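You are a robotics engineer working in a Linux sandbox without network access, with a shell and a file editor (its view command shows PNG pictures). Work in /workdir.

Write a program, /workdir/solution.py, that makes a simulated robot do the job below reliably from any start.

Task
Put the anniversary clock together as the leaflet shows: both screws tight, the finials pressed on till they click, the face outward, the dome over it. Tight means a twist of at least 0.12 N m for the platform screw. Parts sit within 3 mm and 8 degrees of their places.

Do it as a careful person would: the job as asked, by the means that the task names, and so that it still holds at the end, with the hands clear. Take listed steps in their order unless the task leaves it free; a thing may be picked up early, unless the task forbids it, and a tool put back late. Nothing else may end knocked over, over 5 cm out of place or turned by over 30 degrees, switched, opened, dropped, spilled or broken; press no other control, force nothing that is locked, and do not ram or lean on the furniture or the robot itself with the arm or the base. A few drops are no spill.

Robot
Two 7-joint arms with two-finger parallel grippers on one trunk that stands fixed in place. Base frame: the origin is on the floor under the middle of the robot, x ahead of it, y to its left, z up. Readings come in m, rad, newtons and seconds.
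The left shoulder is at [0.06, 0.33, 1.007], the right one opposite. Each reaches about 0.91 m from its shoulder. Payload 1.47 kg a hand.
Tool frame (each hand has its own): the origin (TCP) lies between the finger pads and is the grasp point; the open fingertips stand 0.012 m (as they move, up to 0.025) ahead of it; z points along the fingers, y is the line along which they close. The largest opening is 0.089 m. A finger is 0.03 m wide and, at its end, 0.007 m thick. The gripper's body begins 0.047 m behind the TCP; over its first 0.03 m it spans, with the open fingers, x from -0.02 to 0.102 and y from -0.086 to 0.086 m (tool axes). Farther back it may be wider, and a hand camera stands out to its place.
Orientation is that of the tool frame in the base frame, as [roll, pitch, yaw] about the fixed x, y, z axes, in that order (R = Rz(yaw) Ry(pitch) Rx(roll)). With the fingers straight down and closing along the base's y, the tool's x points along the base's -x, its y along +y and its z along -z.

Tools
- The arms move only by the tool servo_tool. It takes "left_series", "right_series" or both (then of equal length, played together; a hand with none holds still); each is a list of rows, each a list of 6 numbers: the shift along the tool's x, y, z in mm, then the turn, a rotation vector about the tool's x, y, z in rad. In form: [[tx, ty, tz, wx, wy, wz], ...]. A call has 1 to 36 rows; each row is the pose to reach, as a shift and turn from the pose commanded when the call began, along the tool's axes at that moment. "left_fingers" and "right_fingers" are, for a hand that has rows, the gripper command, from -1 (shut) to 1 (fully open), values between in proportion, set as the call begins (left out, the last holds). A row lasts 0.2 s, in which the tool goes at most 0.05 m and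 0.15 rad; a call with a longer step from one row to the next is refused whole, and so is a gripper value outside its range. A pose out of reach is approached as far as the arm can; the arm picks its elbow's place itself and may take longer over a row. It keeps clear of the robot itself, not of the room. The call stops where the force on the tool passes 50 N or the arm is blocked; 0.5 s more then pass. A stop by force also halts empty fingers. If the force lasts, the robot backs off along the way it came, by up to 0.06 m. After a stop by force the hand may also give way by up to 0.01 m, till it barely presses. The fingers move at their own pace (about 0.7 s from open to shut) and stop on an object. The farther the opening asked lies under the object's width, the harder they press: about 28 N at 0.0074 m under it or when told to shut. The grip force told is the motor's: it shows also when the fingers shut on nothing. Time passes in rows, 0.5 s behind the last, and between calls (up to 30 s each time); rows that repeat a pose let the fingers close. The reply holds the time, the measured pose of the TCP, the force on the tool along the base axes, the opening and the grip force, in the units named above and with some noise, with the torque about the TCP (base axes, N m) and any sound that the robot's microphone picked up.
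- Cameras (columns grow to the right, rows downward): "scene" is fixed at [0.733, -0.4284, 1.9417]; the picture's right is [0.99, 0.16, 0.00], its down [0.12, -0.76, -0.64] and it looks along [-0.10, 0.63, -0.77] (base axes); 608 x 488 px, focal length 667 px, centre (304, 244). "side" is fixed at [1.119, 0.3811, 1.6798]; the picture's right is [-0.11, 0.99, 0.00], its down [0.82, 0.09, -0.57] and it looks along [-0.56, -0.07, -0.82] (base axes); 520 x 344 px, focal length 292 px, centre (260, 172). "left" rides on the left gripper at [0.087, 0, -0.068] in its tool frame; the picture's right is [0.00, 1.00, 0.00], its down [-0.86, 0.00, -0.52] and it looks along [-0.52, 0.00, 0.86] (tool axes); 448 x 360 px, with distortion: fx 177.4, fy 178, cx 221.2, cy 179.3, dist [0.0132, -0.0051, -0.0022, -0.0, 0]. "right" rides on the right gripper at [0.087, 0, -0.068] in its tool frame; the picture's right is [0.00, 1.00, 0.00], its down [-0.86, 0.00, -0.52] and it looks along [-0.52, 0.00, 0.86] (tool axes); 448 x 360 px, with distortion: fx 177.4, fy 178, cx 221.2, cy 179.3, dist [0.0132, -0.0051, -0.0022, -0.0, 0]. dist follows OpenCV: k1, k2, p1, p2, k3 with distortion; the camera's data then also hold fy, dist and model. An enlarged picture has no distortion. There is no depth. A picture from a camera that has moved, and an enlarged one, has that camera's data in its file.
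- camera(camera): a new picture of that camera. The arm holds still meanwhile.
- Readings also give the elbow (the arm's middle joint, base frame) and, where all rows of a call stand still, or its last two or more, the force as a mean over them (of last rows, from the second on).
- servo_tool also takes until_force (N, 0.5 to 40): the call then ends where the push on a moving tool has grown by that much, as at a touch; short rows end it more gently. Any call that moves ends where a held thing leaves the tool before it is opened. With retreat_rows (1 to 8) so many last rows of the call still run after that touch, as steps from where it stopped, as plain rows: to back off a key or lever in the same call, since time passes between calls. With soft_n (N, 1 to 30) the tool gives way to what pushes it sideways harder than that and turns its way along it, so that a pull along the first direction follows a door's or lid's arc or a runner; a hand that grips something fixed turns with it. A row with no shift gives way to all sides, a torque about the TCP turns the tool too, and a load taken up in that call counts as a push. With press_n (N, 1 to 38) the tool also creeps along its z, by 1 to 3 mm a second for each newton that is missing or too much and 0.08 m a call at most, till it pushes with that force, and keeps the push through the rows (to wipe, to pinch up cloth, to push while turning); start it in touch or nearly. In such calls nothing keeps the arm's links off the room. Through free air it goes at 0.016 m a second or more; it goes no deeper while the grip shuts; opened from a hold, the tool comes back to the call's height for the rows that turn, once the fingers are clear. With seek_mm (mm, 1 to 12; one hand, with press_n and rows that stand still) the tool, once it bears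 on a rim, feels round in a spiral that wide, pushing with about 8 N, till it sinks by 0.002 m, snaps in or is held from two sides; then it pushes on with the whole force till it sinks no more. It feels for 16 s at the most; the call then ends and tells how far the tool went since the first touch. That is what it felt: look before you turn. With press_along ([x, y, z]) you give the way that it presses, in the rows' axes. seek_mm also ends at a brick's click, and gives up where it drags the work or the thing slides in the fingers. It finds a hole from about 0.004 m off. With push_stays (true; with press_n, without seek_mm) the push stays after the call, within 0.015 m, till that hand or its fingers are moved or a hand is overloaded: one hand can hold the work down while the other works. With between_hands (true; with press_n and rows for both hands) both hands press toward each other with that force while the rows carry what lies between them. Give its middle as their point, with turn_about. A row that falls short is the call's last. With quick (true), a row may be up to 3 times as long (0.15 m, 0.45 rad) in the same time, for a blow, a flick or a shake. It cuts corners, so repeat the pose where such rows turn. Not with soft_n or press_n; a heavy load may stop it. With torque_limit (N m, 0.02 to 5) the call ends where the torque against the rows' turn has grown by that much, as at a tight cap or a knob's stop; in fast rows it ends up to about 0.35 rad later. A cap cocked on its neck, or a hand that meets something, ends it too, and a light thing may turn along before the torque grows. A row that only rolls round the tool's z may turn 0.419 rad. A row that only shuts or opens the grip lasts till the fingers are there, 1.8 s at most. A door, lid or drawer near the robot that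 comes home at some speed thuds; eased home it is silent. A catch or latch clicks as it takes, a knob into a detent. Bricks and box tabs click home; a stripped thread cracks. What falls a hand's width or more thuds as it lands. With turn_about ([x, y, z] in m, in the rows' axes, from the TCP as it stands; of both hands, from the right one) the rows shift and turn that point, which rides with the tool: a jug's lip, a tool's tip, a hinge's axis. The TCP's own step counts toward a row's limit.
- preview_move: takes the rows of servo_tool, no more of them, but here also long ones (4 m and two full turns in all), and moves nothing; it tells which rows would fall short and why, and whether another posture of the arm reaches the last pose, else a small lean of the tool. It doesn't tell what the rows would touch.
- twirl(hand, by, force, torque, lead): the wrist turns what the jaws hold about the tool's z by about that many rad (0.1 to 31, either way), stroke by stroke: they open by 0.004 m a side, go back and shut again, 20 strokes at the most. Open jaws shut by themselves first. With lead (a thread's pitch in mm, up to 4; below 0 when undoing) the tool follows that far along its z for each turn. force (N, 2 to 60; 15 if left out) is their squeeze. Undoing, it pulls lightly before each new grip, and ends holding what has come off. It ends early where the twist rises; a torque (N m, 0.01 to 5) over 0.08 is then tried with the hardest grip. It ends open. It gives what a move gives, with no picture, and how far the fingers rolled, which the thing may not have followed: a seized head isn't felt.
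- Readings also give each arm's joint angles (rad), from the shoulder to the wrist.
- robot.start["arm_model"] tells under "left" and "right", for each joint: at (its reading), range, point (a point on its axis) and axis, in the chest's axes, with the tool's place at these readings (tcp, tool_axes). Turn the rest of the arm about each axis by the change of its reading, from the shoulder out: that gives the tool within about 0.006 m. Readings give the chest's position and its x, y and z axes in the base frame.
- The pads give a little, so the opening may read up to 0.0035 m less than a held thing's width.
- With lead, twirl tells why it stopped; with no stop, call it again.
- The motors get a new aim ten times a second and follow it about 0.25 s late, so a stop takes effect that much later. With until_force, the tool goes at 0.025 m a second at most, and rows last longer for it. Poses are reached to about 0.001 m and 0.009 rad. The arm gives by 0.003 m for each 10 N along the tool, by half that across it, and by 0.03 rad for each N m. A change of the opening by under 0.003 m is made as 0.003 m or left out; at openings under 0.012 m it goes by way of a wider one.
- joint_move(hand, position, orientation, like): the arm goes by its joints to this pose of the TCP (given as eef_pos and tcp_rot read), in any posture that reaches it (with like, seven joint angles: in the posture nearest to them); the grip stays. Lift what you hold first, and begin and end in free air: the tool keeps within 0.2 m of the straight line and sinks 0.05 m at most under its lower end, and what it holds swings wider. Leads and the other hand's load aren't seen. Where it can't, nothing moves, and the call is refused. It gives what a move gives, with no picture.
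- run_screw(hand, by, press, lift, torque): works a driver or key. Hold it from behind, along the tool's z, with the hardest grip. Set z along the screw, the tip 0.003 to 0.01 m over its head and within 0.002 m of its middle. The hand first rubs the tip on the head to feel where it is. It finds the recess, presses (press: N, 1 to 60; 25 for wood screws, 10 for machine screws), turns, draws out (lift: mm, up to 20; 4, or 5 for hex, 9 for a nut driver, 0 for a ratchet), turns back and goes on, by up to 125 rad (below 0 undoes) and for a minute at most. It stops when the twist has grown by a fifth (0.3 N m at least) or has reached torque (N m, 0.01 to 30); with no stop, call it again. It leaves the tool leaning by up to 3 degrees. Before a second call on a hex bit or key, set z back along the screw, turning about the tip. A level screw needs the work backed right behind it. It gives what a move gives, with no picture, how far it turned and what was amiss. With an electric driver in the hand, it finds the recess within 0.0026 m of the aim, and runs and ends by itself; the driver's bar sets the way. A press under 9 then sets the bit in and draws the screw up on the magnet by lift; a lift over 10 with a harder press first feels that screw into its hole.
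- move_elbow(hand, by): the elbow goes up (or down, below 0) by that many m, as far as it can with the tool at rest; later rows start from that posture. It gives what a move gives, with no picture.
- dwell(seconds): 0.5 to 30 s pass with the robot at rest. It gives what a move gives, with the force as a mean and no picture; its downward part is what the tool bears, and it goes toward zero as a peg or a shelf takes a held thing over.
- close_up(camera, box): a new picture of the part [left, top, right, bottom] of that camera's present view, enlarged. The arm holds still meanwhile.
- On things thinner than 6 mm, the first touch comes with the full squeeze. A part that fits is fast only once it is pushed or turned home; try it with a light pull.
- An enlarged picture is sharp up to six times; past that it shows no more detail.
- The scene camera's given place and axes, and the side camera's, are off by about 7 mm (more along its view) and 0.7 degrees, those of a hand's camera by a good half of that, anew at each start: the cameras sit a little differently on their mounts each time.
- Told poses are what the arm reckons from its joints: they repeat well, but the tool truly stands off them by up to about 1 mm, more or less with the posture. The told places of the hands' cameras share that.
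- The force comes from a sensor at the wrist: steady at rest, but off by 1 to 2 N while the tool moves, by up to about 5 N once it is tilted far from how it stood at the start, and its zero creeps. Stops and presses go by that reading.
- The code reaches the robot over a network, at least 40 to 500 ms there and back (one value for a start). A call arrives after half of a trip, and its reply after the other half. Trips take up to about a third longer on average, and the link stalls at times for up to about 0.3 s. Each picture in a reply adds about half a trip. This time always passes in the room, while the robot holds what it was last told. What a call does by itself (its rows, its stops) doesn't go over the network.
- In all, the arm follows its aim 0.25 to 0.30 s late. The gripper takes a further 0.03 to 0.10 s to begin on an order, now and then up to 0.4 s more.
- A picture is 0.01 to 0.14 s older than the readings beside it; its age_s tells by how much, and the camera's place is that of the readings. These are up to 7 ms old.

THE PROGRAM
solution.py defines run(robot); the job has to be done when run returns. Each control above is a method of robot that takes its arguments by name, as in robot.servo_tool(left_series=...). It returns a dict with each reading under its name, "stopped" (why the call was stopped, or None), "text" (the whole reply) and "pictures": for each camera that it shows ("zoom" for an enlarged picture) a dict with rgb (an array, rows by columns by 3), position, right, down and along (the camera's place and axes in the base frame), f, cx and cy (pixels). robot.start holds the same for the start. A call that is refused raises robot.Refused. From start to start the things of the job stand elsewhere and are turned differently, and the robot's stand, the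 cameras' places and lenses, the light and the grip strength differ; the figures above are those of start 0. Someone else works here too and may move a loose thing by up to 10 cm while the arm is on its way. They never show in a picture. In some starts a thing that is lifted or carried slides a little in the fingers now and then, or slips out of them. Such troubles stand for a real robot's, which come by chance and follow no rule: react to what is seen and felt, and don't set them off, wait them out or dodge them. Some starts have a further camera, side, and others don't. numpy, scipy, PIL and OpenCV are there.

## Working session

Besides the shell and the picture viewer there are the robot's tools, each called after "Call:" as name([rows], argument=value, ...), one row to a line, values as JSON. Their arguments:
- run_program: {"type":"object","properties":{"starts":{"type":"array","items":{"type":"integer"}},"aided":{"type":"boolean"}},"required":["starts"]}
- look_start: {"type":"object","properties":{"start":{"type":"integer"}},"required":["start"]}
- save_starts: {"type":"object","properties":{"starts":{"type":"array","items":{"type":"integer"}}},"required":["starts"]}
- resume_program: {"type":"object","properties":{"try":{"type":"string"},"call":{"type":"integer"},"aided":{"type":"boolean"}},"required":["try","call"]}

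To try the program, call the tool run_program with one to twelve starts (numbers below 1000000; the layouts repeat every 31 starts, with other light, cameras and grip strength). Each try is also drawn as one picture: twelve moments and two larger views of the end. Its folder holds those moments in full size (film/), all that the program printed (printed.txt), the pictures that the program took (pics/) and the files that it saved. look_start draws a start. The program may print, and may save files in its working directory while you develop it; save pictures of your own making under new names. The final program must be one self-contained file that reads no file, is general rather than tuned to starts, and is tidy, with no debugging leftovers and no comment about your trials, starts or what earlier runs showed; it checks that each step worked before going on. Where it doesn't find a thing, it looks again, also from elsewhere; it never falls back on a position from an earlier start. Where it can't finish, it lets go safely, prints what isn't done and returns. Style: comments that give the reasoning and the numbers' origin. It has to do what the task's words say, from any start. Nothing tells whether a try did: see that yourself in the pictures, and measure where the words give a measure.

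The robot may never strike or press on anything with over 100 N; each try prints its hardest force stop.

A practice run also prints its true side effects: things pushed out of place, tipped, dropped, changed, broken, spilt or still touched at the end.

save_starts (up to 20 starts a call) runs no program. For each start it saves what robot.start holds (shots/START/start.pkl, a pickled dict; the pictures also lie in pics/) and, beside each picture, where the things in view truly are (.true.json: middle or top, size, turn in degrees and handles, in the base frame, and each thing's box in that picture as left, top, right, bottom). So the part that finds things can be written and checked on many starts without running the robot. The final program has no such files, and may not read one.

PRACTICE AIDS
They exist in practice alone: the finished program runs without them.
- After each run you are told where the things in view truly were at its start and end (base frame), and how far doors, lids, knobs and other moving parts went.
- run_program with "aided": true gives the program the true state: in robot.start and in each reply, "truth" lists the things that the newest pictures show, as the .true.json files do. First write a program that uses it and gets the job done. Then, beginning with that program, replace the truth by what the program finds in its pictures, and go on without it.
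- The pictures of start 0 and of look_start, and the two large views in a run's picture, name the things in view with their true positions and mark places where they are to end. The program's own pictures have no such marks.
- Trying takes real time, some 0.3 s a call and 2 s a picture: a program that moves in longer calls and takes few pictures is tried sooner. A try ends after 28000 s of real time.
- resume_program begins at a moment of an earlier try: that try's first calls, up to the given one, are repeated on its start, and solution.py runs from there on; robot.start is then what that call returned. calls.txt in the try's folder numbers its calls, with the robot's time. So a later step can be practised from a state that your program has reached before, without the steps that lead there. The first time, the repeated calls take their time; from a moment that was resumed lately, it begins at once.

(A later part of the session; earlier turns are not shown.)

```bash
cd /workdir && cat src/f_world.py
```

```text
# ---------------------------------------------------------------- kinds of part, and how each can be held

def spins(n):
    return np.array([turn(z=2 * np.pi * k / n) for k in range(n)])


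class Grip:
    """The tool's pose in a part's frame when the pads, this far apart, hold it at this point."""

    def __init__(self, pose, point, width, cost):
        self.pose, self.point, self.width, self.cost = pose, point, width, cost
        self.axial = pose[2, 2] < -0.999


class Hold:
    """A place to pinch (mm): height on the part's axis, azimuths of the closing line, width between the pads.

    depths: how far the fingertips may pass that place, the best first; leans: the angles (degrees)
    that the fingers may make with the part's axis.
    """

    def __init__(self, height, azimuths, width, depths, leans=range(0, 91, 15), cost=0.0, offsets=(0, 6, 10)):
        self.height, self.azimuths, self.width, self.depths = height, azimuths, width, depths
        self.leans, self.cost, self.offsets = leans, cost, offsets

    def grips(self, solid):
        point, width = np.array([0, 0, self.height * MM]), self.width * MM
        boxes = hand_boxes(width)
        for bearing, lean, offset, depth in itertools.product(
                self.azimuths, {s * a for a in self.leans for s in SIDES},
                {s * x for x in self.offsets for s in SIDES}, self.depths):
            pose = (shift(*point) @ turn(z=np.radians(bearing - 90)) @ turn(y=np.pi + np.radians(lean))
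                    @ shift(-offset * MM, 0, depth * MM - fingertip(width)))
            own = apply(inv(pose), solid.cloud)
            own[:, 1] = np.abs(own[:, 1])
            gaps = box_gaps(own, boxes, 1)
            if gaps[:3].min() > -0.4 * MM and gaps[3:].min() > 4 * MM:
                yield Grip(pose, point, width, self.cost + abs(lean) / 90 + (offset / 16) ** 2
                           + 0.25 * self.depths.index(depth))


class Kind:
    """symmetry: the turns that leave the part looking the same.

    rests: the ways it can lie on a flat top, the handiest first: each as the tilt of its axis and
    the azimuth, in its own frame, of the side that is then uppermost (degrees).
    """

    def __init__(self, name, solid, symmetry, rests, holds):
        self.name, self.solid, self.symmetry, self.holds = name, solid, symmetry, holds
        self.count = {"weight": 4, "pillar": 2, "screw": 2, "finial": 2}.get(name, 1)
        self.round, self.rests = len(symmetry) > 4, [self.resting(*rest) for rest in rests]

    def resting(self, tilt, side=0):
        """The pose in which it lies like that at height zero, with its middle over the origin."""
        T = turn(y=-np.radians(tilt)) @ turn(z=-np.radians(side))
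        return shift(*-apply(T, self.solid.middle)[:2], -apply(T, self.solid.points)[:, 2].min()) @ T

    def nearest_rest(self, pose):
        """Number of the rest that a pose is most like, and the angle between them."""
        ups = (pose @ self.symmetry)[:, 2, :3]
        angles = [np.arccos(min((ups @ rest[2, :3]).max(), 1)) for rest in self.rests]
        return int(np.argmin(angles)), min(angles)

    def grips(self):
        return [grip for hold in self.holds for grip in hold.grips(self.solid)]


def with_ends_swapped(turns, height):
    return np.concatenate([turns, turns @ shift(z=height * MM) @ turn(y=np.pi)])


ROUND = spins(24)
KINDS = {kind.name: kind for kind in [
    Kind("base", BASE, spins(2), [(0,)], []),
    Kind("pendulum", PENDULUM, spins(4), [(0,), (23,), (109,)], [
        Hold(45, (0, 22.5, 45, 67.5), 12.9, (7,), range(0, 76, 15), offsets=(0, 8))]),
    Kind("weight", WEIGHT, with_ends_swapped(spins(48), 15.8), [(0,), (90,)], [
        Hold(7.9, (90,), 16, (5.5, 4), (0, 8, 15, 30, 45, 60, 75, 90), offsets=(0, 9, 11.5))]),
    Kind("pillar", PILLAR, with_ends_swapped(ROUND, PILLAR_HEIGHT), [(0,), (90,)], [
        Hold(PILLAR_HEIGHT - 2, (90,), 15.2, (16,), (0,), offsets=(0,)),
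        Hold(38, (90,), 13.8, (5,), (60, 75, 90), 0.3, (0,)),
        Hold(38, (90,), 15.2, (5,), (15, 30, 45), 0.5, (0, 8))]),
    Kind("platform", PLATFORM, spins(2), [(0,), (90, 90), (146, 90)], [
        Hold(2.1, (90,), 28, (6, 3, 1.3), (0, 10, 20, 30, 45), offsets=(0, 11)),
        Hold(8.8, (0,), 27.6, (4,), (0, 10, 20, 30, 45), 5.0, (0, 11))]),
    Kind("screw", SCREW, ROUND, [(0,), (46,), (180,)], [
        Hold(6.3, (90,), 9, (1.2,), (0,), offsets=(0, 5, 8.5)),
        Hold(4.8, (90,), 12.3, (3,), range(0, 91, 10), 1.5, (0, 11.5)),
        Hold(1.2, (90,), 4.7, (2.2,), (116, 120, 125, 135, 150, 180), 0.0, (0, 12.5))]),
    Kind("movement", MOVEMENT, spins(1), [(0,), (90, 270), (90, 0), (90, 180), (101, 90)], [
        Hold(26, (90, 270), 22, (10, 5), range(0, 91, 15), offsets=(0, 8)),
        Hold(30, (0, 180), 48, (6,), range(0, 91, 15), 0.6, (0, 8))]),
    Kind("finial", FINIAL, ROUND, [(0,), (90,)], [Hold(10, (90,), 11.7, (6.5, 4))]),
    Kind("face", FACE, spins(1), [(90, 270), (90, 90)], [
        Hold(42, (0, 180), 49.6, (7, 4), (0, 15, 30, 45), offsets=(0, 9)),
        Hold(40, (0, 180), 49.6, (1,), (45, 60, 75, 90), 1.0, (0, 11.5))]),
    Kind("screwdriver", SCREWDRIVER, ROUND, [(83,)], [
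        Hold(76, (90,), 34.6, (6, 3.5, 1), (45, 55, 65, 75, 83), offsets=(0, 6))]),
    Kind("dome", DOME, ROUND, [(0,)], [Hold(186, (90,), 22, (8, 5), range(0, 61, 15))])]}


class Thing:
    def __init__(self, solid, pose, kind=None, share=1.0):
        self.solid, self.pose, self.kind = solid, pose, kind
        self.share = share  # of its outline that was borne out when it was found
        self.host = None    # what it is fitted on

    @property
    def middle(self):
        return apply(self.pose, self.solid.middle)

    @property
    def placed(self):
        return self.solid, self.pose


def part(name, pose, share=1.0):
    return Thing(KINDS[name].solid, pose, KINDS[name], share)


# ---------------------------------------------------------------- what stands where, and the room left for a hand

class World:
    def __init__(self, table):
        self.table, self.boards, self.scenery, self.parts = table, [], [], []
        self.top = None     # outline of the table's top
        self.unseen = 0.0   # up to this height (base frame) there may be things not yet found

    @property
    def centre(self):
        """Midway between the boards, with x from the left one to the right one."""
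        left, right = (b.pose[:3, 3] for b in self.boards)
        return frame((left + right) / 2, UP, right - left)

    @property
    def things(self):
        return self.boards + self.scenery + self.parts

    def ground(self, points):
        """Height of the table or board under each point."""
        points = np.asarray(points, float)
        z = np.full(points.shape[:-1], self.table)
        for b in self.boards:
            on = (np.abs(apply(inv(b.pose), points)[..., :2]) < b.solid.high[:2]).all(-1)
            z = np.where(on, self.table + BOARD_THICK, z)
        return z

    def shift_with_load(self, thing, pose):
        """Give a thing a new pose, and take along what is fitted on it."""
        for other in self.parts:
            if other.host is thing:
                self.shift_with_load(other, pose @ inv(thing.pose) @ other.pose)
        thing.pose = pose

    def near(self, point, radius, but=()):
        """(solid, pose) of the things about a point, to be drawn with one that is being fitted."""
        return [t.placed for t in self.things if t not in but and norm(t.middle - point) < radius + t.solid.radius]


class Room:
    """The world's obstacles as points: all of them near the fingers, one in 10 mm for the rest of the hand."""

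    def __init__(self, world, but=(), extra=()):
        self.world, self.to_centre = world, inv(world.centre)
        clouds = [apply(T, solid.cloud) for solid, T in [t.placed for t in world.things if t not in but] + list(extra)]
        self.fine = np.vstack(clouds + [np.zeros((1, 3))])
        self.tree, self.coarse = cKDTree(self.fine), thinned(self.fine, 0.01)

    def gap(self, T, boxes, corners, exact=True):
        """Room between the hand and the things, and between the fingers and the ground.

        Only the fingers may come really close: the rest of the hand is known less well.
        """
        to_tool = inv(T)
        far = apply(to_tool, self.coarse)
        far = far[(np.abs(far) < [0.15, 0.13, 0.33]).all(1)]
        far[:, 1] = np.abs(far[:, 1])
        gaps = box_gaps(far, boxes) - 5 * MM
        if exact and gaps[:3].min() < 8 * MM:
            low, high = boxes[:3, 0].min(0), boxes[:3, 1].max(0)
            close = apply(to_tool, self.fine[self.tree.query_ball_point(
                apply(T, [0, 0, (low[2] + high[2]) / 2]), np.hypot(high[1], 0.039) + 8 * MM)]).reshape(-1, 3)
            close[:, 1] = np.abs(close[:, 1])
            gaps[:3] = np.minimum(box_gaps(close, boxes[:3], 1) - [0, 0, 1.5 * MM], 8 * MM)
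        points = apply(T, corners)
        height = points[:, 2] - self.world.ground(points) - np.where(corners[:, 2] < -0.04, 6 * MM, 0)
        # The table fills a recess 1.3 m wide; the forearm joins the wrist sideways, and needs more room.
        to_wall = 0.61 - np.abs(apply(self.to_centre, points)[:, 0]) - np.where(corners[:, 2] < -0.2, 0.07, 0)
        return min(gaps.min(), to_wall.min()), height.min()

    def load_gap(self, solid, T):
        """Room round the bounding box of a thing that is carried."""
        points = apply(inv(T), self.coarse)
        lowest = apply(T, solid.points)
        return min(box_gaps(points, np.array([[solid.low, solid.high]]))[0] - 3 * MM,
                   (lowest[:, 2] - self.world.ground(lowest)).min())

    def free(self, arm, T, opening):
        """Room for the hand, its load and the forearm on the way somewhere."""
        boxes, corners = hand_shape(round(opening, 3))
        gap = min(self.gap(T, boxes, corners, exact=False))
        if arm.held:
            gap = min(gap, self.load_gap(arm.held[0].solid, T @ arm.held[1]))
        wrist = arm.wrist(T)
        forearm = wrist + np.outer([0, 0.25, 0.5], arm.shoulder + 0.25 * UP - wrist)
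        return min(gap, lengths(self.coarse[:, None] - forearm).min() - 0.06)


@functools.lru_cache(maxsize=256)
def hand_shape(opening, gap=None):
    boxes = hand_boxes(opening, gap)
    return boxes, hand_corners(boxes)


def route(arm, room, start, goal, opening):
    """Stations of a short way between two poses that keeps 15 mm from everything, or as much as its ends do."""
    wanted = min(0.015, room.free(arm, start, opening) - 2 * MM, room.free(arm, goal, opening) - 2 * MM)

    def lifted(T, height, back):
        out = T.copy()
        out[:3, 3] += back * unit((arm.shoulder - T[:3, 3]) * [1, 1, 0])
        out[2, 3] = max(out[2, 3], height)
        return out

    tried = {}

    def passable(A, B):
        key = np.round([A, B], 5).tobytes()
        if key not in tried:
            poses = arm.between(A, B, 0.02)
            tried[key] = np.allclose(A, B) or (np.isfinite(arm.strain(np.array(poses), 1)).all()
                                               and all(room.free(arm, T, opening) > wanted for T in poses[::-1]))
        return tried[key]

    @functools.cache
    def leg(end, height, back):
        """Stations from an end up to that height: straight up while the arm reaches, then back toward the shoulder."""
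        T = (start, goal)[end]
        top = lifted(T, height, back)
        for share in (1, 0.6, 0.3, 0) if back else (1,):
            knee = lifted(T, T[2, 3] + share * (height - T[2, 3]), 0)
            if passable(knee, top) and passable(T, knee):
                return [knee, top]
        return None

    backs, low = (0, 0.04, 0.08, 0.14, 0.22), max(min(start[2, 3], goal[2, 3]), room.world.unseen + 0.03)
    exits = sorted((rise + 1.2 * back, low + rise, back)
                   for rise in (0, 0.03, 0.06, 0.1, 0.14, 0.18, 0.23, 0.29, 0.36) for back in backs)
    # Failing a straight crossing, the hand turns where there is always room: high over the table's near edge.
    ahead = unit((room.world.centre[:3, 3] - arm.shoulder) * [1, 1, 0])
    hubs = [[arm.posed(arm.shoulder + out * ahead + 0.08 * UP, -UP, arm.twist(T)) for T in (start, goal)]
            for out in (0.46, 0.39)]
    for via in [[]] + hubs:
        for _, height, back in exits:
            up, down = (next(filter(None, (leg(end, height, b) for b in backs if b >= back)), None) for end in (0, 1))
            if up and down and all(passable(*pair) for pair in itertools.pairwise([up[-1], *via, down[-1]])):
                stations = [start] + up + via + down[::-1] + [goal]
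                return [B for A, B in itertools.pairwise(stations) if not np.allclose(A, B)] or [goal]
    raise Trouble("no free way for the hand")


# ---------------------------------------------------------------- choosing a grip

OPEN_BY = 6 * MM    # round a part that is to be picked up
LET_GO_BY = 4 * MM  # from one that is set down


def backed(T, way):
    """The tool's pose that much higher, as nearly as it can go without moving along its closing line."""
    return shift(*(way * unit(UP - T[:3, 1] * T[2, 1]))) @ T


def tightness(gap, ample, least):
    return np.inf if gap < least else 2.0 * max(1 - gap / ample, 0) ** 2


class Stances:
    """The ways for one arm to have a part at one of some poses, with each grip; coming and going straight up."""

    def __init__(self, arm, room, grips, poses, rise, spare, costs=0.0):
        self.arm, self.room, self.grips, self.poses, self.rise, self.spare = arm, room, grips, poses, rise, spare
        self.tools = poses[None] @ np.array([g.pose for g in grips])[:, None]
        lean = np.arccos(np.clip(-self.tools[..., 2, 2], -1, 1))
        roll = np.arcsin(np.minimum(np.abs(self.tools[..., 2, 1]), 1))
        self.rough = (np.maximum(arm.strain(self.tools), arm.strain(shift(z=rise) @ self.tools))
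                      + 0.3 * lean + 2 * roll + np.where(roll > 0.5, np.inf, 0) + costs)
        for g, grip in enumerate(grips):
            corners = hand_shape(grip.width + spare, grip.width)[1]
            lowest = (self.tools[g, :, 2, :3] @ corners.T).min(1) + self.tools[g, :, 2, 3]
            self.rough[g, lowest < room.world.table + 0.4 * MM] = np.inf
        self.bound = self.rough.min(1)

    def cost(self, g, k, limit=np.inf):
        shape = hand_shape(self.grips[g].width + self.spare, self.grips[g].width)
        gap, height = self.room.gap(self.tools[g, k], *shape)
        cost = self.rough[g, k] + tightness(gap, 5 * MM, 0.5 * MM) + tightness(height, 2 * MM, 0.4 * MM) / 2
        for up in np.arange(0.012, self.rise + 0.011, 0.012):
            if cost < limit:
                higher = self.room.gap(backed(self.tools[g, k], up), *shape)[0]
                if higher < gap:
                    cost, gap = cost + tightness(higher, 5 * MM, 0.5 * MM), higher
        return cost

    @functools.cache
    def best(self, g):
        """Cost and number of the best pose for this grip."""
        best = np.inf, None
        for k in np.argsort(self.rough[g])[:100]:
            if self.rough[g, k] >= best[0]:
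                break
            best = min(best, (self.cost(g, k, best[0]), k), key=lambda pair: pair[0])
        return best


class Strokes(Stances):
    """Stances all round a screw, 15 degrees apart; a stroke needs so many steps of them in a row, clockwise."""

    STEPS = 7

    @functools.cache
    def best(self, g):
        costs = [self.cost(g, k) if np.isfinite(rough) else np.inf for k, rough in enumerate(self.rough[g])]
        worst = np.max([np.roll(costs, step) for step in range(self.STEPS + 1)], axis=0)
        return worst.min(), int(worst.argmin())


class Plan:
    def __init__(self, cost=np.inf, thing=None, arm=None, grip=None, poses=(None,), spare=OPEN_BY):
        self.cost, self.thing, self.arm, self.grip, self.spare = cost, thing, arm, grip, spare
        self.poses, self.taken, self.put = poses, poses[0], poses[-1]    # the part's pose at each end
        self.seat = None    # unless it is only set down


def best_plan(thing, *ends):
    """The cheapest grip that suits these ends of a carry."""
    plan, grips = Plan(), ends[0].grips
    bounds = np.array([g.cost for g in grips]) + sum(end.bound for end in ends)
    for g in np.argsort(bounds):
        cost, poses = bounds[g], []
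        for end in ends:
            if cost < plan.cost:
                more, k = end.best(g)
                cost += more - end.bound[g]
                poses.append(None if k is None else end.poses[k])
        if cost < plan.cost:
            plan = Plan(cost, thing, ends[0].arm, grips[g], poses, ends[0].spare)
    return plan


def cheapest(plans):
    return min(plans, key=lambda plan: plan.cost, default=Plan())
```

```bash
cd /workdir && cat src/i_job.py
```

```text
# ---------------------------------------------------------------- the job

class Seat:
    """Where a part goes on its host, and how far above that place it meets its socket, pin or rod (mm)."""

    def __init__(self, name, host, place, entry, clear=None):
        self.kind, self.host, self.offset = KINDS[name], host, shift(*np.array(place) * MM)
        self.entry, self.clear = entry * MM, (clear or entry) * MM    # from clear up it can move sideways
        self.thing, self.snug, self.tight = None, False, False


def leaflet_steps():
    platform = PLINTH + PILLAR_HEIGHT
    return [Seat("pendulum", "base", (0, 0, PLINTH), 7),
            *[Seat("weight", "pendulum", (x * ARM_PIN, y * ARM_PIN, ARM_TOP), 13.3)
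              for x, y in ((1, 1), (-1, -1), (1, -1), (-1, 1))],
            *[Seat("pillar", "base", (s * ROD, 0, PLINTH), ROD_TOP - PLINTH) for s in SIDES],
            Seat("platform", "base", (0, 0, platform), ROD_TOP - platform),
            *[Seat("screw", "base", (s * ROD, 0, platform + PLATFORM_THICK - SHANK), SHANK) for s in SIDES],
            Seat("movement", "platform", (0, 0, PLATFORM_THICK), 8.3),
            *[Seat("finial", "movement", (s * 17, 2, CASE_TOP), 6.5) for s in SIDES],
            Seat("face", "movement", (0, -13, 3), 18.3),
            Seat("dome", "base", (0, 0, LEDGE), PLINTH - LEDGE, 150)]


def laid_level(thing):
    """The same pose for a round part, spun so that its y axis is level: pads then close level on it too."""
    T = thing.pose
    if thing.kind.round and abs(T[2, 2]) < 0.9995:
        return frame(T[:3, 3], T[:3, 2], UP)
    return T


class Planner(Scout):
    def __init__(self, robot):
        super().__init__(robot)
        self.seats = leaflet_steps()
        self.screws = [seat for seat in self.seats if seat.kind.name == "screw"]
        self.cradle = None    # how the screwdriver lay on its board

    def host(self, seat):
        return next((other.thing for other in self.seats if other.kind.name == seat.host), self.base)

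    def goal(self, seat):
        return self.host(seat).pose @ seat.offset

    def takes(self, arm, thing, grips):
        return Stances(arm, self.room(arm, [thing]), grips, laid_level(thing) @ thing.kind.symmetry, 0.04, OPEN_BY)

    def puts(self, arm, things, seat):
        grips = [g for g in seat.kind.grips if seat.kind.name != "screw" or g.axial and g.width < 0.01]
        turns = spins(2) if seat.kind.name == "movement" else seat.kind.symmetry
        return Stances(arm, self.room(arm, things), grips, self.goal(seat) @ turns, seat.clear + 0.025, LET_GO_BY)

    def spots(self, thing, arms):
        """Free, flat places between the boards' outer corners, where these arms work at ease; and their costs."""
        world = self.world
        radius = max(lengths(apply(rest, thing.solid.points)[:, :2]).max() for rest in thing.kind.rests)
        corners = np.vstack([apply(b.pose, b.solid.pieces[0].points)[:, :2] for b in world.boards])
        x, y = (np.arange(low, high, 0.01) for low, high in zip(corners.min(0), corners.max(0)))
        places = np.array(list(itertools.product(x, y, [0])))
        rim = ConvexHull(corners).equations
        places = places[(places[:, :2] @ rim[:, :2].T + rim[:, 2]).max(1) < -radius]
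        places[:, 2] = world.ground(places)
        points = Room(world, [thing]).fine
        room = cKDTree(points[:, :2]).query(places[:, :2])[0] - radius
        tall = cKDTree(points[points[:, 2] > world.table + 0.05, :2]).query(places[:, :2])[0]
        cost = 10 * np.maximum(0.04 - room, 0) + 8 * np.maximum(0.11 - tall, 0) + np.where(room < 0.006, np.inf, 0)
        for arm in arms:
            cost += 12 * np.maximum(lengths((places - arm.shoulder)[:, :2]) - 0.65, 0)
        cost += 0.5 * lengths(places - thing.middle)
        chosen = []
        for i in np.argsort(cost):
            if len(chosen) < 6 and np.isfinite(cost[i]) and all(norm(places[i] - places[k]) > 0.035 for k in chosen):
                chosen.append(i)
        return places[chosen], cost[chosen]

    def staging_plan(self, arm, thing, fitter):
        """Set the part down in a handier rest, or at least at a handier place."""
        kind = thing.kind
        now, off = kind.nearest_rest(thing.pose)
        rests = [(rest, 2.5 * k) for k, rest in enumerate(kind.rests[:now + 1])]
        if kind.name == "screw" and now == 2:
            # On its head, it is too far over to be righted in one go. Its weight lies a little to the head's side of
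            # the flange, so if it is let go just over the top at under 80 degrees, it falls onto shank and flange.
            rests = rests[2:] + [(raised(kind.resting(tilt), height * MM), tilt / 25 + height / 12 - 3)
                                 for tilt in (64, 70, 76) for height in (14, 20, 26, 32)]
        places, costs = self.spots(thing, {arm, fitter})
        options = [(shift(*place) @ yaw @ rest, cost + more + 4 * (rest is kind.rests[now] and off < 0.1
                                                                     and norm(place - thing.middle) < 0.07))
                   for place, cost in zip(places, costs) for rest, more in rests for yaw in ROUND]
        if not options:
            return Plan()
        poses, costs = map(np.array, zip(*options))
        return best_plan(thing, self.takes(arm, thing, kind.grips),
                         Stances(arm, self.room(arm, [thing]), kind.grips, poses, 0.03, LET_GO_BY, costs))

    def plan(self, arms, things, seat):
        """One of these parts straight to the seat, if that is nearly as easy as the seat allows; else set down nearer."""
        puts = {arm: self.puts(arm, things, seat) for arm in self.arms}
        ideal = cheapest(best_plan(None, put) for put in puts.values())
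        plan = cheapest(best_plan(thing, self.takes(arm, thing, puts[arm].grips), puts[arm])
                        for arm in arms for thing in things)
        plan.seat = seat
        if ideal.arm and plan.cost > ideal.cost + 1.5:
            detour = cheapest(self.staging_plan(arm, thing, ideal.arm) for arm in arms for thing in things)
            if detour.cost + ideal.cost + 1.0 < plan.cost:
                plan = detour
        self.note("plan", seat.kind.name, ideal.arm and ideal.arm.name, ideal.cost, plan.arm and plan.arm.name, plan.cost,
                  "direct" if plan.seat else "staged", plan.grip and to_row(inv(plan.grip.pose)) * 1000)
        return plan

    def driver_plan(self, arms, driver):
        """A grip in which the driver can be taken, and given a stroke on each screw that is still to be tightened."""
        grips = [g for g in driver.kind.grips if g.pose[2, 0] > 0]
        plan = cheapest(best_plan(driver, self.takes(arm, driver, grips), *[
            Strokes(arm, self.room(arm, [driver]), grips, raised(self.goal(seat), 0.006) @ ROUND, 0.012, 0)
            for seat in self.screws if not seat.tight]) for arm in arms)
        self.note("plan driver", plan.arm and plan.arm.name, plan.cost, plan.grip and to_row(inv(plan.grip.pose)) * 1000)
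        return plan

    def stowing_plan(self, arms, driver):
        grips, home = driver.kind.grips, self.world.boards[1].pose @ self.cradle
        return cheapest(best_plan(driver, self.takes(arm, driver, grips),
                                  Stances(arm, self.room(arm, [driver]), grips, home @ ROUND, 0.03, LET_GO_BY))
                        for arm in arms)


class Fitter(Planner):
    def take(self, kind, planning):
        """Choose a part and a grip, look closely, choose the grip again by what was seen, and pick the part up."""
        things = self.loose(kind)
        if not things:
            raise Trouble(f"no {kind.name} is to be seen")
        plan = planning(self.arms, things)
        thing = plan.thing or things[0]
        views = self.examine(plan.arm or self.nearer_arm(thing.middle), thing)
        again = planning([plan.arm], [thing]) if plan.arm else plan
        if again.cost > plan.cost + 1 or not again.arm:
            again = planning(self.arms, [thing])
        if not again.arm:
            raise Trouble(f"no hand can take the {kind.name} as it lies")
        self.pick(again, views)
        return again

    def bring(self, seat):
        """One carry: to the seat, or to a place for a better grip."""
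        plan = self.take(seat.kind, lambda arms, things: self.plan(arms, things, seat))
        if plan.seat:
            self.insert(plan.arm, seat)
        else:
            self.set_down(plan.arm, plan.put)

    def glimpse(self, arm, point, radius):
        view = self.snap(arm, point, radius)
        view.hidden_by += [(thing.solid, view.tool @ pose) for thing, pose in filter(None, [arm.held])]
        return view

    def measure_host(self, arm, seat):
        """Fit the base, and the part that this seat is on, in the held part's own view."""
        base, host = self.base, self.host(seat)
        view = self.glimpse(arm, apply(base.pose, [0, 0, 0.035]), 0.085)
        # Only its rods tell how the round base is turned, and the pillars hide them.
        bare = not any(other.thing for other in self.seats if other.kind.name == "pillar")
        pose, share = self.refit(base, [view], belief([0.002, 0.002, 2e-4, 1e-3, 1e-3, 0.02 if bare else 0.002]))
        self.note("base", base, pose, [view], share, to_row(inv(base.pose) @ pose) * 1000)
        if share < 0.3:
            raise Trouble("the base is not where it was")
        self.world.shift_with_load(base, pose)
        if host is not base:
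            view = self.glimpse(arm, apply(host.pose, host.solid.middle * [1, 1, 0.7]), host.solid.radius * 0.85)
            pose, share = self.refit(host, [view], belief([6e-4, 6e-4, 2e-4, 0.003, 0.003, 0.06]), 2.5 * MM)
            self.note("host", host, pose, [view], share, to_row(inv(host.pose) @ pose) * 1000)
            if share < 0.25:
                raise Trouble(f"the {host.kind.name} is not where it was")
            self.world.shift_with_load(host, pose)

    def sight_rod(self, arm, seat):
        """By how much a rod's end, or the screw in it, is off its believed place; None if it doesn't show."""
        solid, guess = SCREW if seat.snug else ROD_END, self.goal(seat)
        view = self.glimpse(arm, apply(guess, solid.middle), 0.015)
        prior = belief([0.002, 0.002, 1e-5, 1e-4, 1e-4, 1e-4])
        pose, share = max((fit(solid, shift(x, y) @ guess, [view], prior, reach=1.5 * MM)
                           for x in (0, -0.002, 0.002) for y in (0, -0.002, 0.002)), key=lambda fitted: fitted[1])
        self.note("rod", Thing(solid, guess), pose, [view], share, (pose - guess)[:3, 3] * 1000)
        return (pose - guess)[:3, 3] if share > 0.4 else None

    def aim_at(self, arm, seats):
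        """Correct the clock's place by a close look at one rod, and its turn too by a look at both."""
        offs = [self.sight_rod(arm, seat) for seat in seats]
        if any(off is None for off in offs):
            raise Trouble("a rod's end is not where it was")
        across = (self.goal(seats[-1]) - self.goal(seats[0]))[:3, 3]
        yaw = np.cross(across, offs[-1] - offs[0])[2] / (2 * ROD * MM) ** 2
        self.world.shift_with_load(self.base, shift(*np.mean(offs, axis=0)) @ self.base.pose @ turn(z=yaw))

    def line_up(self, arm, goal):
        """Come straight down to a pose. The joints stick by up to 0.7 mm, but hardly sideways after such a move."""
        thing, pose = arm.held
        ends = apply(pose, [(s * ROD * MM * (thing.solid is PLATFORM), 0, 0) for s in SIDES])
        for patience in (0.25, 0.3, 0.35, 0.45, 0.6):
            self.move(arm, raised(goal, 0.008), goal, step=0.008)
            off = apply(arm.pose, ends) - apply(goal, ends)
            self.note("line up", off[0] * 1000)
            if lengths(off[:, :2]).max() < patience * MM:
                break

    def insert(self, arm, seat):
        thing, name, spin = arm.held[0], seat.kind.name, inv(self.goal(seat)) @ arm.plan.put

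        def tool(height):
            return raised(self.goal(seat) @ spin @ inv(arm.held[1]), height)

        def look():
            self.in_hand(arm)
            self.measure_host(arm, seat)
            if name == "screw":
                self.aim_at(arm, [seat])
            elif name == "platform":    # it hides the rods from right over them
                self.move(arm, min((tool(0.025) @ shift(y=s * 0.05) for s in SIDES), key=lambda T: arm.strain(T, 1)))
                self.aim_at(arm, self.screws)

        self.travel(arm, tool(seat.clear + 0.025), tool(seat.clear + 0.012))
        if seat.clear > seat.entry:
            look()
            self.line_up(arm, tool(seat.clear + 0.003))
            self.move(arm, tool(seat.entry + 0.012), step=5 * MM, until_force=5)
        for _ in range(3):
            look()
            self.line_up(arm, tool(seat.entry + 0.003))
            if {"screw": self.stand, "finial": self.press}.get(name, self.lower)(arm, seat, tool):
                break
            self.move(arm, raised(arm.aim, seat.entry + 0.012 - self.short_by(arm, tool)), step=0.008)
        else:
            self.move(arm, tool(seat.clear + 0.025), step=0.015)
            raise Trouble(f"the {name} does not go onto its place")
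        self.let_go(arm)
        thing.pose, thing.host, seat.thing = self.goal(seat) @ spin, self.host(seat), thing
        if name != "screw":
            self.confirm(arm, seat)

    @staticmethod
    def short_by(arm, tool):
        return arm.pose[2, 3] - tool(0)[2, 3]

    def lower(self, arm, seat, tool):
        """Down onto the seat: gently, then firmly enough for a chamfer to guide the part, then feeling round.

        A part that is well on its pin or in its socket counts as put on: let go, it finds its own way down,
        while lifting it again would pull out what it is stuck on.
        """
        well_on, touched = max(seat.entry - 0.004, 1.5 * MM), False
        for force in (4, 9):
            poses = [arm.aim]
            for height, step in ((seat.entry - 0.004, 1.2 * MM), (0.002, 5 * MM), (-0.004 - 0.0003 * force, MM)):
                if height < self.short_by(arm, tool) - MM:
                    poses += arm.between(poses[-1], tool(height), step)
            touched = bool(arm.play(poses[1:], until_force=force)) or touched
            self.note("lowered", touched, (arm.pose[:3, 3] - tool(0)[:3, 3]) * 1000, arm.reading("force"))
            # After a touch the arm gives way a little, so a seated part reads up to 1.5 mm high.
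            if self.short_by(arm, tool) < min(well_on, 2.2 * MM):
                return touched
            if seat.kind.name == "platform":    # a firm push on one end would only tilt it between the pads
                break
        if self.short_by(arm, tool) > well_on:
            why = arm.play([arm.aim] * 2, press_n=8, seek_mm=2, press_along=[float(v) for v in -arm.pose[2, :3]])
            self.note("sought", why, (arm.pose[:3, 3] - tool(0)[:3, 3]) * 1000, arm.reading("force"))
        return self.short_by(arm, tool) < well_on

    def press(self, arm, seat, tool):
        """Push a finial on, harder and harder, till it clicks."""
        why = arm.go(tool(-0.003), step=MM, until_force=3)
        self.note("touched", bool(why), (arm.pose[:3, 3] - tool(0)[:3, 3]) * 1000, arm.reading("force"))
        for force in (8, 16, 24, 32, 38):
            if "click" in str(self.link.reply.get("heard")):
                break
            why = arm.play([arm.aim] * 5, press_n=force, press_along=[float(v) for v in -arm.pose[2, :3]])
            self.note("pressed", force, why, (arm.pose[:3, 3] - tool(0)[:3, 3]) * 1000, arm.reading("force"))
        return "click" in str(self.link.reply.get("heard"))

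    def confirm(self, arm, seat):
        """See that the part has come to sit in its place; if not, it counts as loose again."""
        thing, views = seat.thing, []
        for prior in (belief([0.001, 0.001, 0.001, 0.02, 0.02, 0.03]), FREE, FREE):
            views.append(self.look(arm, thing.middle, thing.solid.radius, views) if views
                         else self.snap(arm, thing.middle, thing.solid.radius + 0.008))
            pose, share = self.refit(thing, views, prior, 2 * MM)
            off, tilt = norm(apply(pose, thing.solid.middle) - thing.middle), angle(pose[:3, 2], thing.pose[:3, 2])
            self.note("confirm", thing, pose, views[-1:], share, to_row(inv(thing.pose) @ pose) * 1000)
            if share > 0.4 and off < 2.2 * MM and (tilt < 0.06 or thing.solid is WEIGHT) and (
                    thing.solid is not PLATFORM or all(self.sight_rod(arm, screw) is not None for screw in self.screws)):
                return
        thing.pose, thing.host, seat.thing = pose, None, None
        if share < 0.4:
            raise Trouble(f"the {seat.kind.name} has not stayed in its place")

    # ------------------------------------------------------------ the screws

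    def stand(self, arm, seat, tool):
        """Stand the screw in the mouth of its rod; it goes in by a millimetre or so, and must then be turned."""
        touched = arm.go(tool(-0.001), step=0.8 * MM, until_force=3)
        self.note("stood", bool(touched), (arm.pose[:3, 3] - tool(0)[:3, 3]) * 1000, arm.reading("force"))
        return touched and self.short_by(arm, tool) < SHANK * MM + 1.2 * MM

    def run_down(self, seat):
        """Turn the screw with the fingertips till its flange meets the platform."""
        top, along = apply(self.goal(seat), [0, 0, SHANK * MM]), self.goal(seat)[:3, 0]
        arm, T = min(((arm, frame(top, -UP, s * along)) for arm in self.arms for s in SIDES),
                     key=lambda pair: pair[0].strain(raised(pair[1], 0.04), 1) + norm(pair[0].pose[:3, 3] - top))

        def tool(height, opening):
            return raised(T, height + fingertip(opening))

        # The head's straight flank is only 2 mm high, so the tips first feel for the platform beside it.
        self.travel(arm, tool(0.03, 0.018), tool(0.012, 0.018), opening=0.018)
        self.move(arm, tool(0.004, 0.018), step=0.004)
        why = arm.go(tool(-0.003, 0.018), step=0.8 * MM, until_force=2)
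        floor = (arm.pose[:3, 3] - tool(0, arm.opening)[:3, 3])[2]
        self.note("platform at", bool(why), floor * 1000, arm.opening, arm.reading("force"))
        self.move(arm, tool(floor + 0.01, 0.009), tool(floor + 0.0034, 0.009), step=0.004)
        arm.grip(0)
        self.note("head", arm.opening, (arm.pose[:3, 3] - tool(floor, arm.opening)[:3, 3]) * 1000, arm.reading("force"))
        if abs(arm.opening - 0.009) > 1.5 * MM:
            seat.thing.host = seat.thing = None
            raise Trouble("the screw does not stand in its hole")
        for _ in range(7):
            why = arm.use("twirl", hand=arm.name, by=2 * np.pi, lead=0.8, force=20, torque=0.05)
            self.note("twirled", why, arm.opening, (arm.pose[:3, 3] - tool(floor, 0.009)[:3, 3]) * 1000, arm.twist(arm.pose))
            if why:
                break
        arm.grip(0.018)
        self.move(arm, raised(arm.aim, 0.01), raised(arm.aim, 0.04), step=0.015)
        seat.snug = bool(why)

    def tighten(self):
        plan = self.take(KINDS["screwdriver"], lambda arms, things: self.driver_plan(arms, things[0]))
        if self.cradle is None:
            self.cradle = inv(self.world.boards[1].pose) @ plan.taken
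        for seat, start in zip([seat for seat in self.screws if not seat.tight], plan.poses[1:]):
            self.drive(plan.arm, seat, start)
        self.set_down(plan.arm, plan.taken)

    def stowed(self):
        home = self.world.boards[1].pose @ self.cradle
        return any(norm(driver.middle - apply(home, driver.solid.middle)) < 0.015
                   and angle(driver.pose[:3, 2], home[:3, 2]) < 0.25 for driver in self.loose(KINDS["screwdriver"]))

    def stow(self):
        plan = self.take(KINDS["screwdriver"], lambda arms, things: self.stowing_plan(arms, things[0]))
        self.set_down(plan.arm, plan.put)

    def sight_blade(self, arm):
        """The handle can only have swung between the pads; the blade itself shows best by how much."""
        prior = belief([1e-4, 1e-4, 1e-4, 0.005, 0.04, 1e-3], self.pads(arm))
        driver, before = arm.held
        view = self.snap(arm, apply(arm.pose @ before, BLADE.middle), 0.015)
        pose, share = fit(BLADE, view.tool @ before, [view], prior, reach=2 * MM)
        self.note("blade", Thing(BLADE, pose), pose, [view], share, (pose - view.tool @ before)[:3, 3] * 1000)
        if share < 0.35:
            raise Trouble("the driver's blade is not where it should be")
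        arm.held = driver, inv(view.tool) @ pose

    def load_on_tip(self, arm, readings):
        """Force and torque at the driver's tip in the tool's axes, in which the sensor's bias stays the same."""
        loads = []
        for k in range(readings):
            if k:
                self.link.call("dwell", seconds=0.5)
            force, torque = (arm.reading(key) @ arm.pose[:3, :3] for key in ("force", "ft_torque"))
            loads.append(np.r_[force, torque - np.cross(arm.held[1][:3, 3], force)])
        return np.mean(loads, axis=0)

    def drive(self, arm, seat, start):
        spin = inv(raised(self.goal(seat), 0.006)) @ start

        def tool(height):
            return raised(self.goal(seat) @ spin @ inv(arm.held[1]), SCREW.high[2] + height)

        def twist(readings):
            return (self.load_on_tip(arm, readings) - zero)[3:] @ arm.held[1][:3, 2]

        self.travel(arm, tool(0.03), tool(0.012))
        self.in_hand(arm)
        self.measure_host(arm, seat)
        for _ in range(6):
            for _ in range(2):
                self.move(arm, tool(0.012))
                self.sight_blade(arm)
            self.aim_at(arm, [seat])
            self.line_up(arm, tool(0.003))
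            zero = self.load_on_tip(arm, 5)
            arm.go(tool(-0.006), step=MM, until_force=4)
            down, tip = [float(v) for v in -arm.pose[2, :3]], [float(v) for v in arm.held[1][:3, 3]]
            for k in range(15):
                off = apply(arm.pose, tip) - apply(self.goal(seat), [0, 0, SCREW.high[2]])
                self.note("stroke", k, off * 1000, twist(1))
                if norm(off[:2]) > 2.5 * MM or off[2] < -5 * MM:
                    break
                rows = [[0, 0, 0] + [v * a for v in down] for a in (0.04, 0.08, 0.12)]
                arm.use("servo_tool", **{f"{arm.name}_series": rows}, press_n=9, press_along=down, turn_about=tip,
                        push_stays=True)
                seat.tight = twist(1) > 0.2 and twist(4) > 0.25
                if seat.tight:
                    break
            self.note("stroked", seat.tight, twist(1))
            self.move(arm, raised(arm.aim, 0.006), raised(arm.aim, 0.016), step=0.004)
            if seat.tight:
                return
        raise Trouble("the screw does not get tight")


class Job(Fitter):
    TRIES = 9    # for each step; a part may need three carries even when nothing goes wrong

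    def undone(self):
        """What is still to do, in the leaflet's order: (words, action)."""
        for number, seat in enumerate(self.seats, 1):
            name = f"{seat.kind.name} (part {number})"
            if not seat.thing:
                yield f"fit the {name}", functools.partial(self.bring, seat)
            if seat in self.screws and not seat.snug:
                yield f"run down the {name}", functools.partial(self.run_down, seat)
            if seat is self.screws[-1]:
                if not all(screw.tight for screw in self.screws):
                    yield "tighten the screws", self.tighten
                if self.cradle is not None and not self.stowed():
                    yield "put the screwdriver back", self.stow

    def work(self):
        """After any trouble the hands are freed and the table is surveyed anew; if it goes on, from other sides."""
        tries, troubles, surveyed = collections.Counter(), 0, False
        for words, action in iter(lambda: next(self.undone(), None), None):
            tries[words] += 1
            if tries[words] > self.TRIES:
                return
            self.note("step", words)
            try:
                if not self.world:
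                    self.glance()
                if not surveyed:
                    self.survey(afresh=troubles > 1)
                    surveyed = True
                action()
                troubles = 0
            except Trouble as trouble:
                print(f"While trying to {words}: {trouble}.")
                troubles, surveyed = troubles + 1, False
                self.free_hands()

    def finish(self):
        if self.world:
            self.free_hands()
            for arm in self.arms:
                with contextlib.suppress(Trouble):
                    self.park(arm)
        left = [words for words, _ in self.undone()]
        print("Not done: " + "; ".join(left) + "." if left else "The clock is put together.")


def run(robot):
    job = Job(robot)
    try:
        job.work()
    finally:
        job.finish()
```

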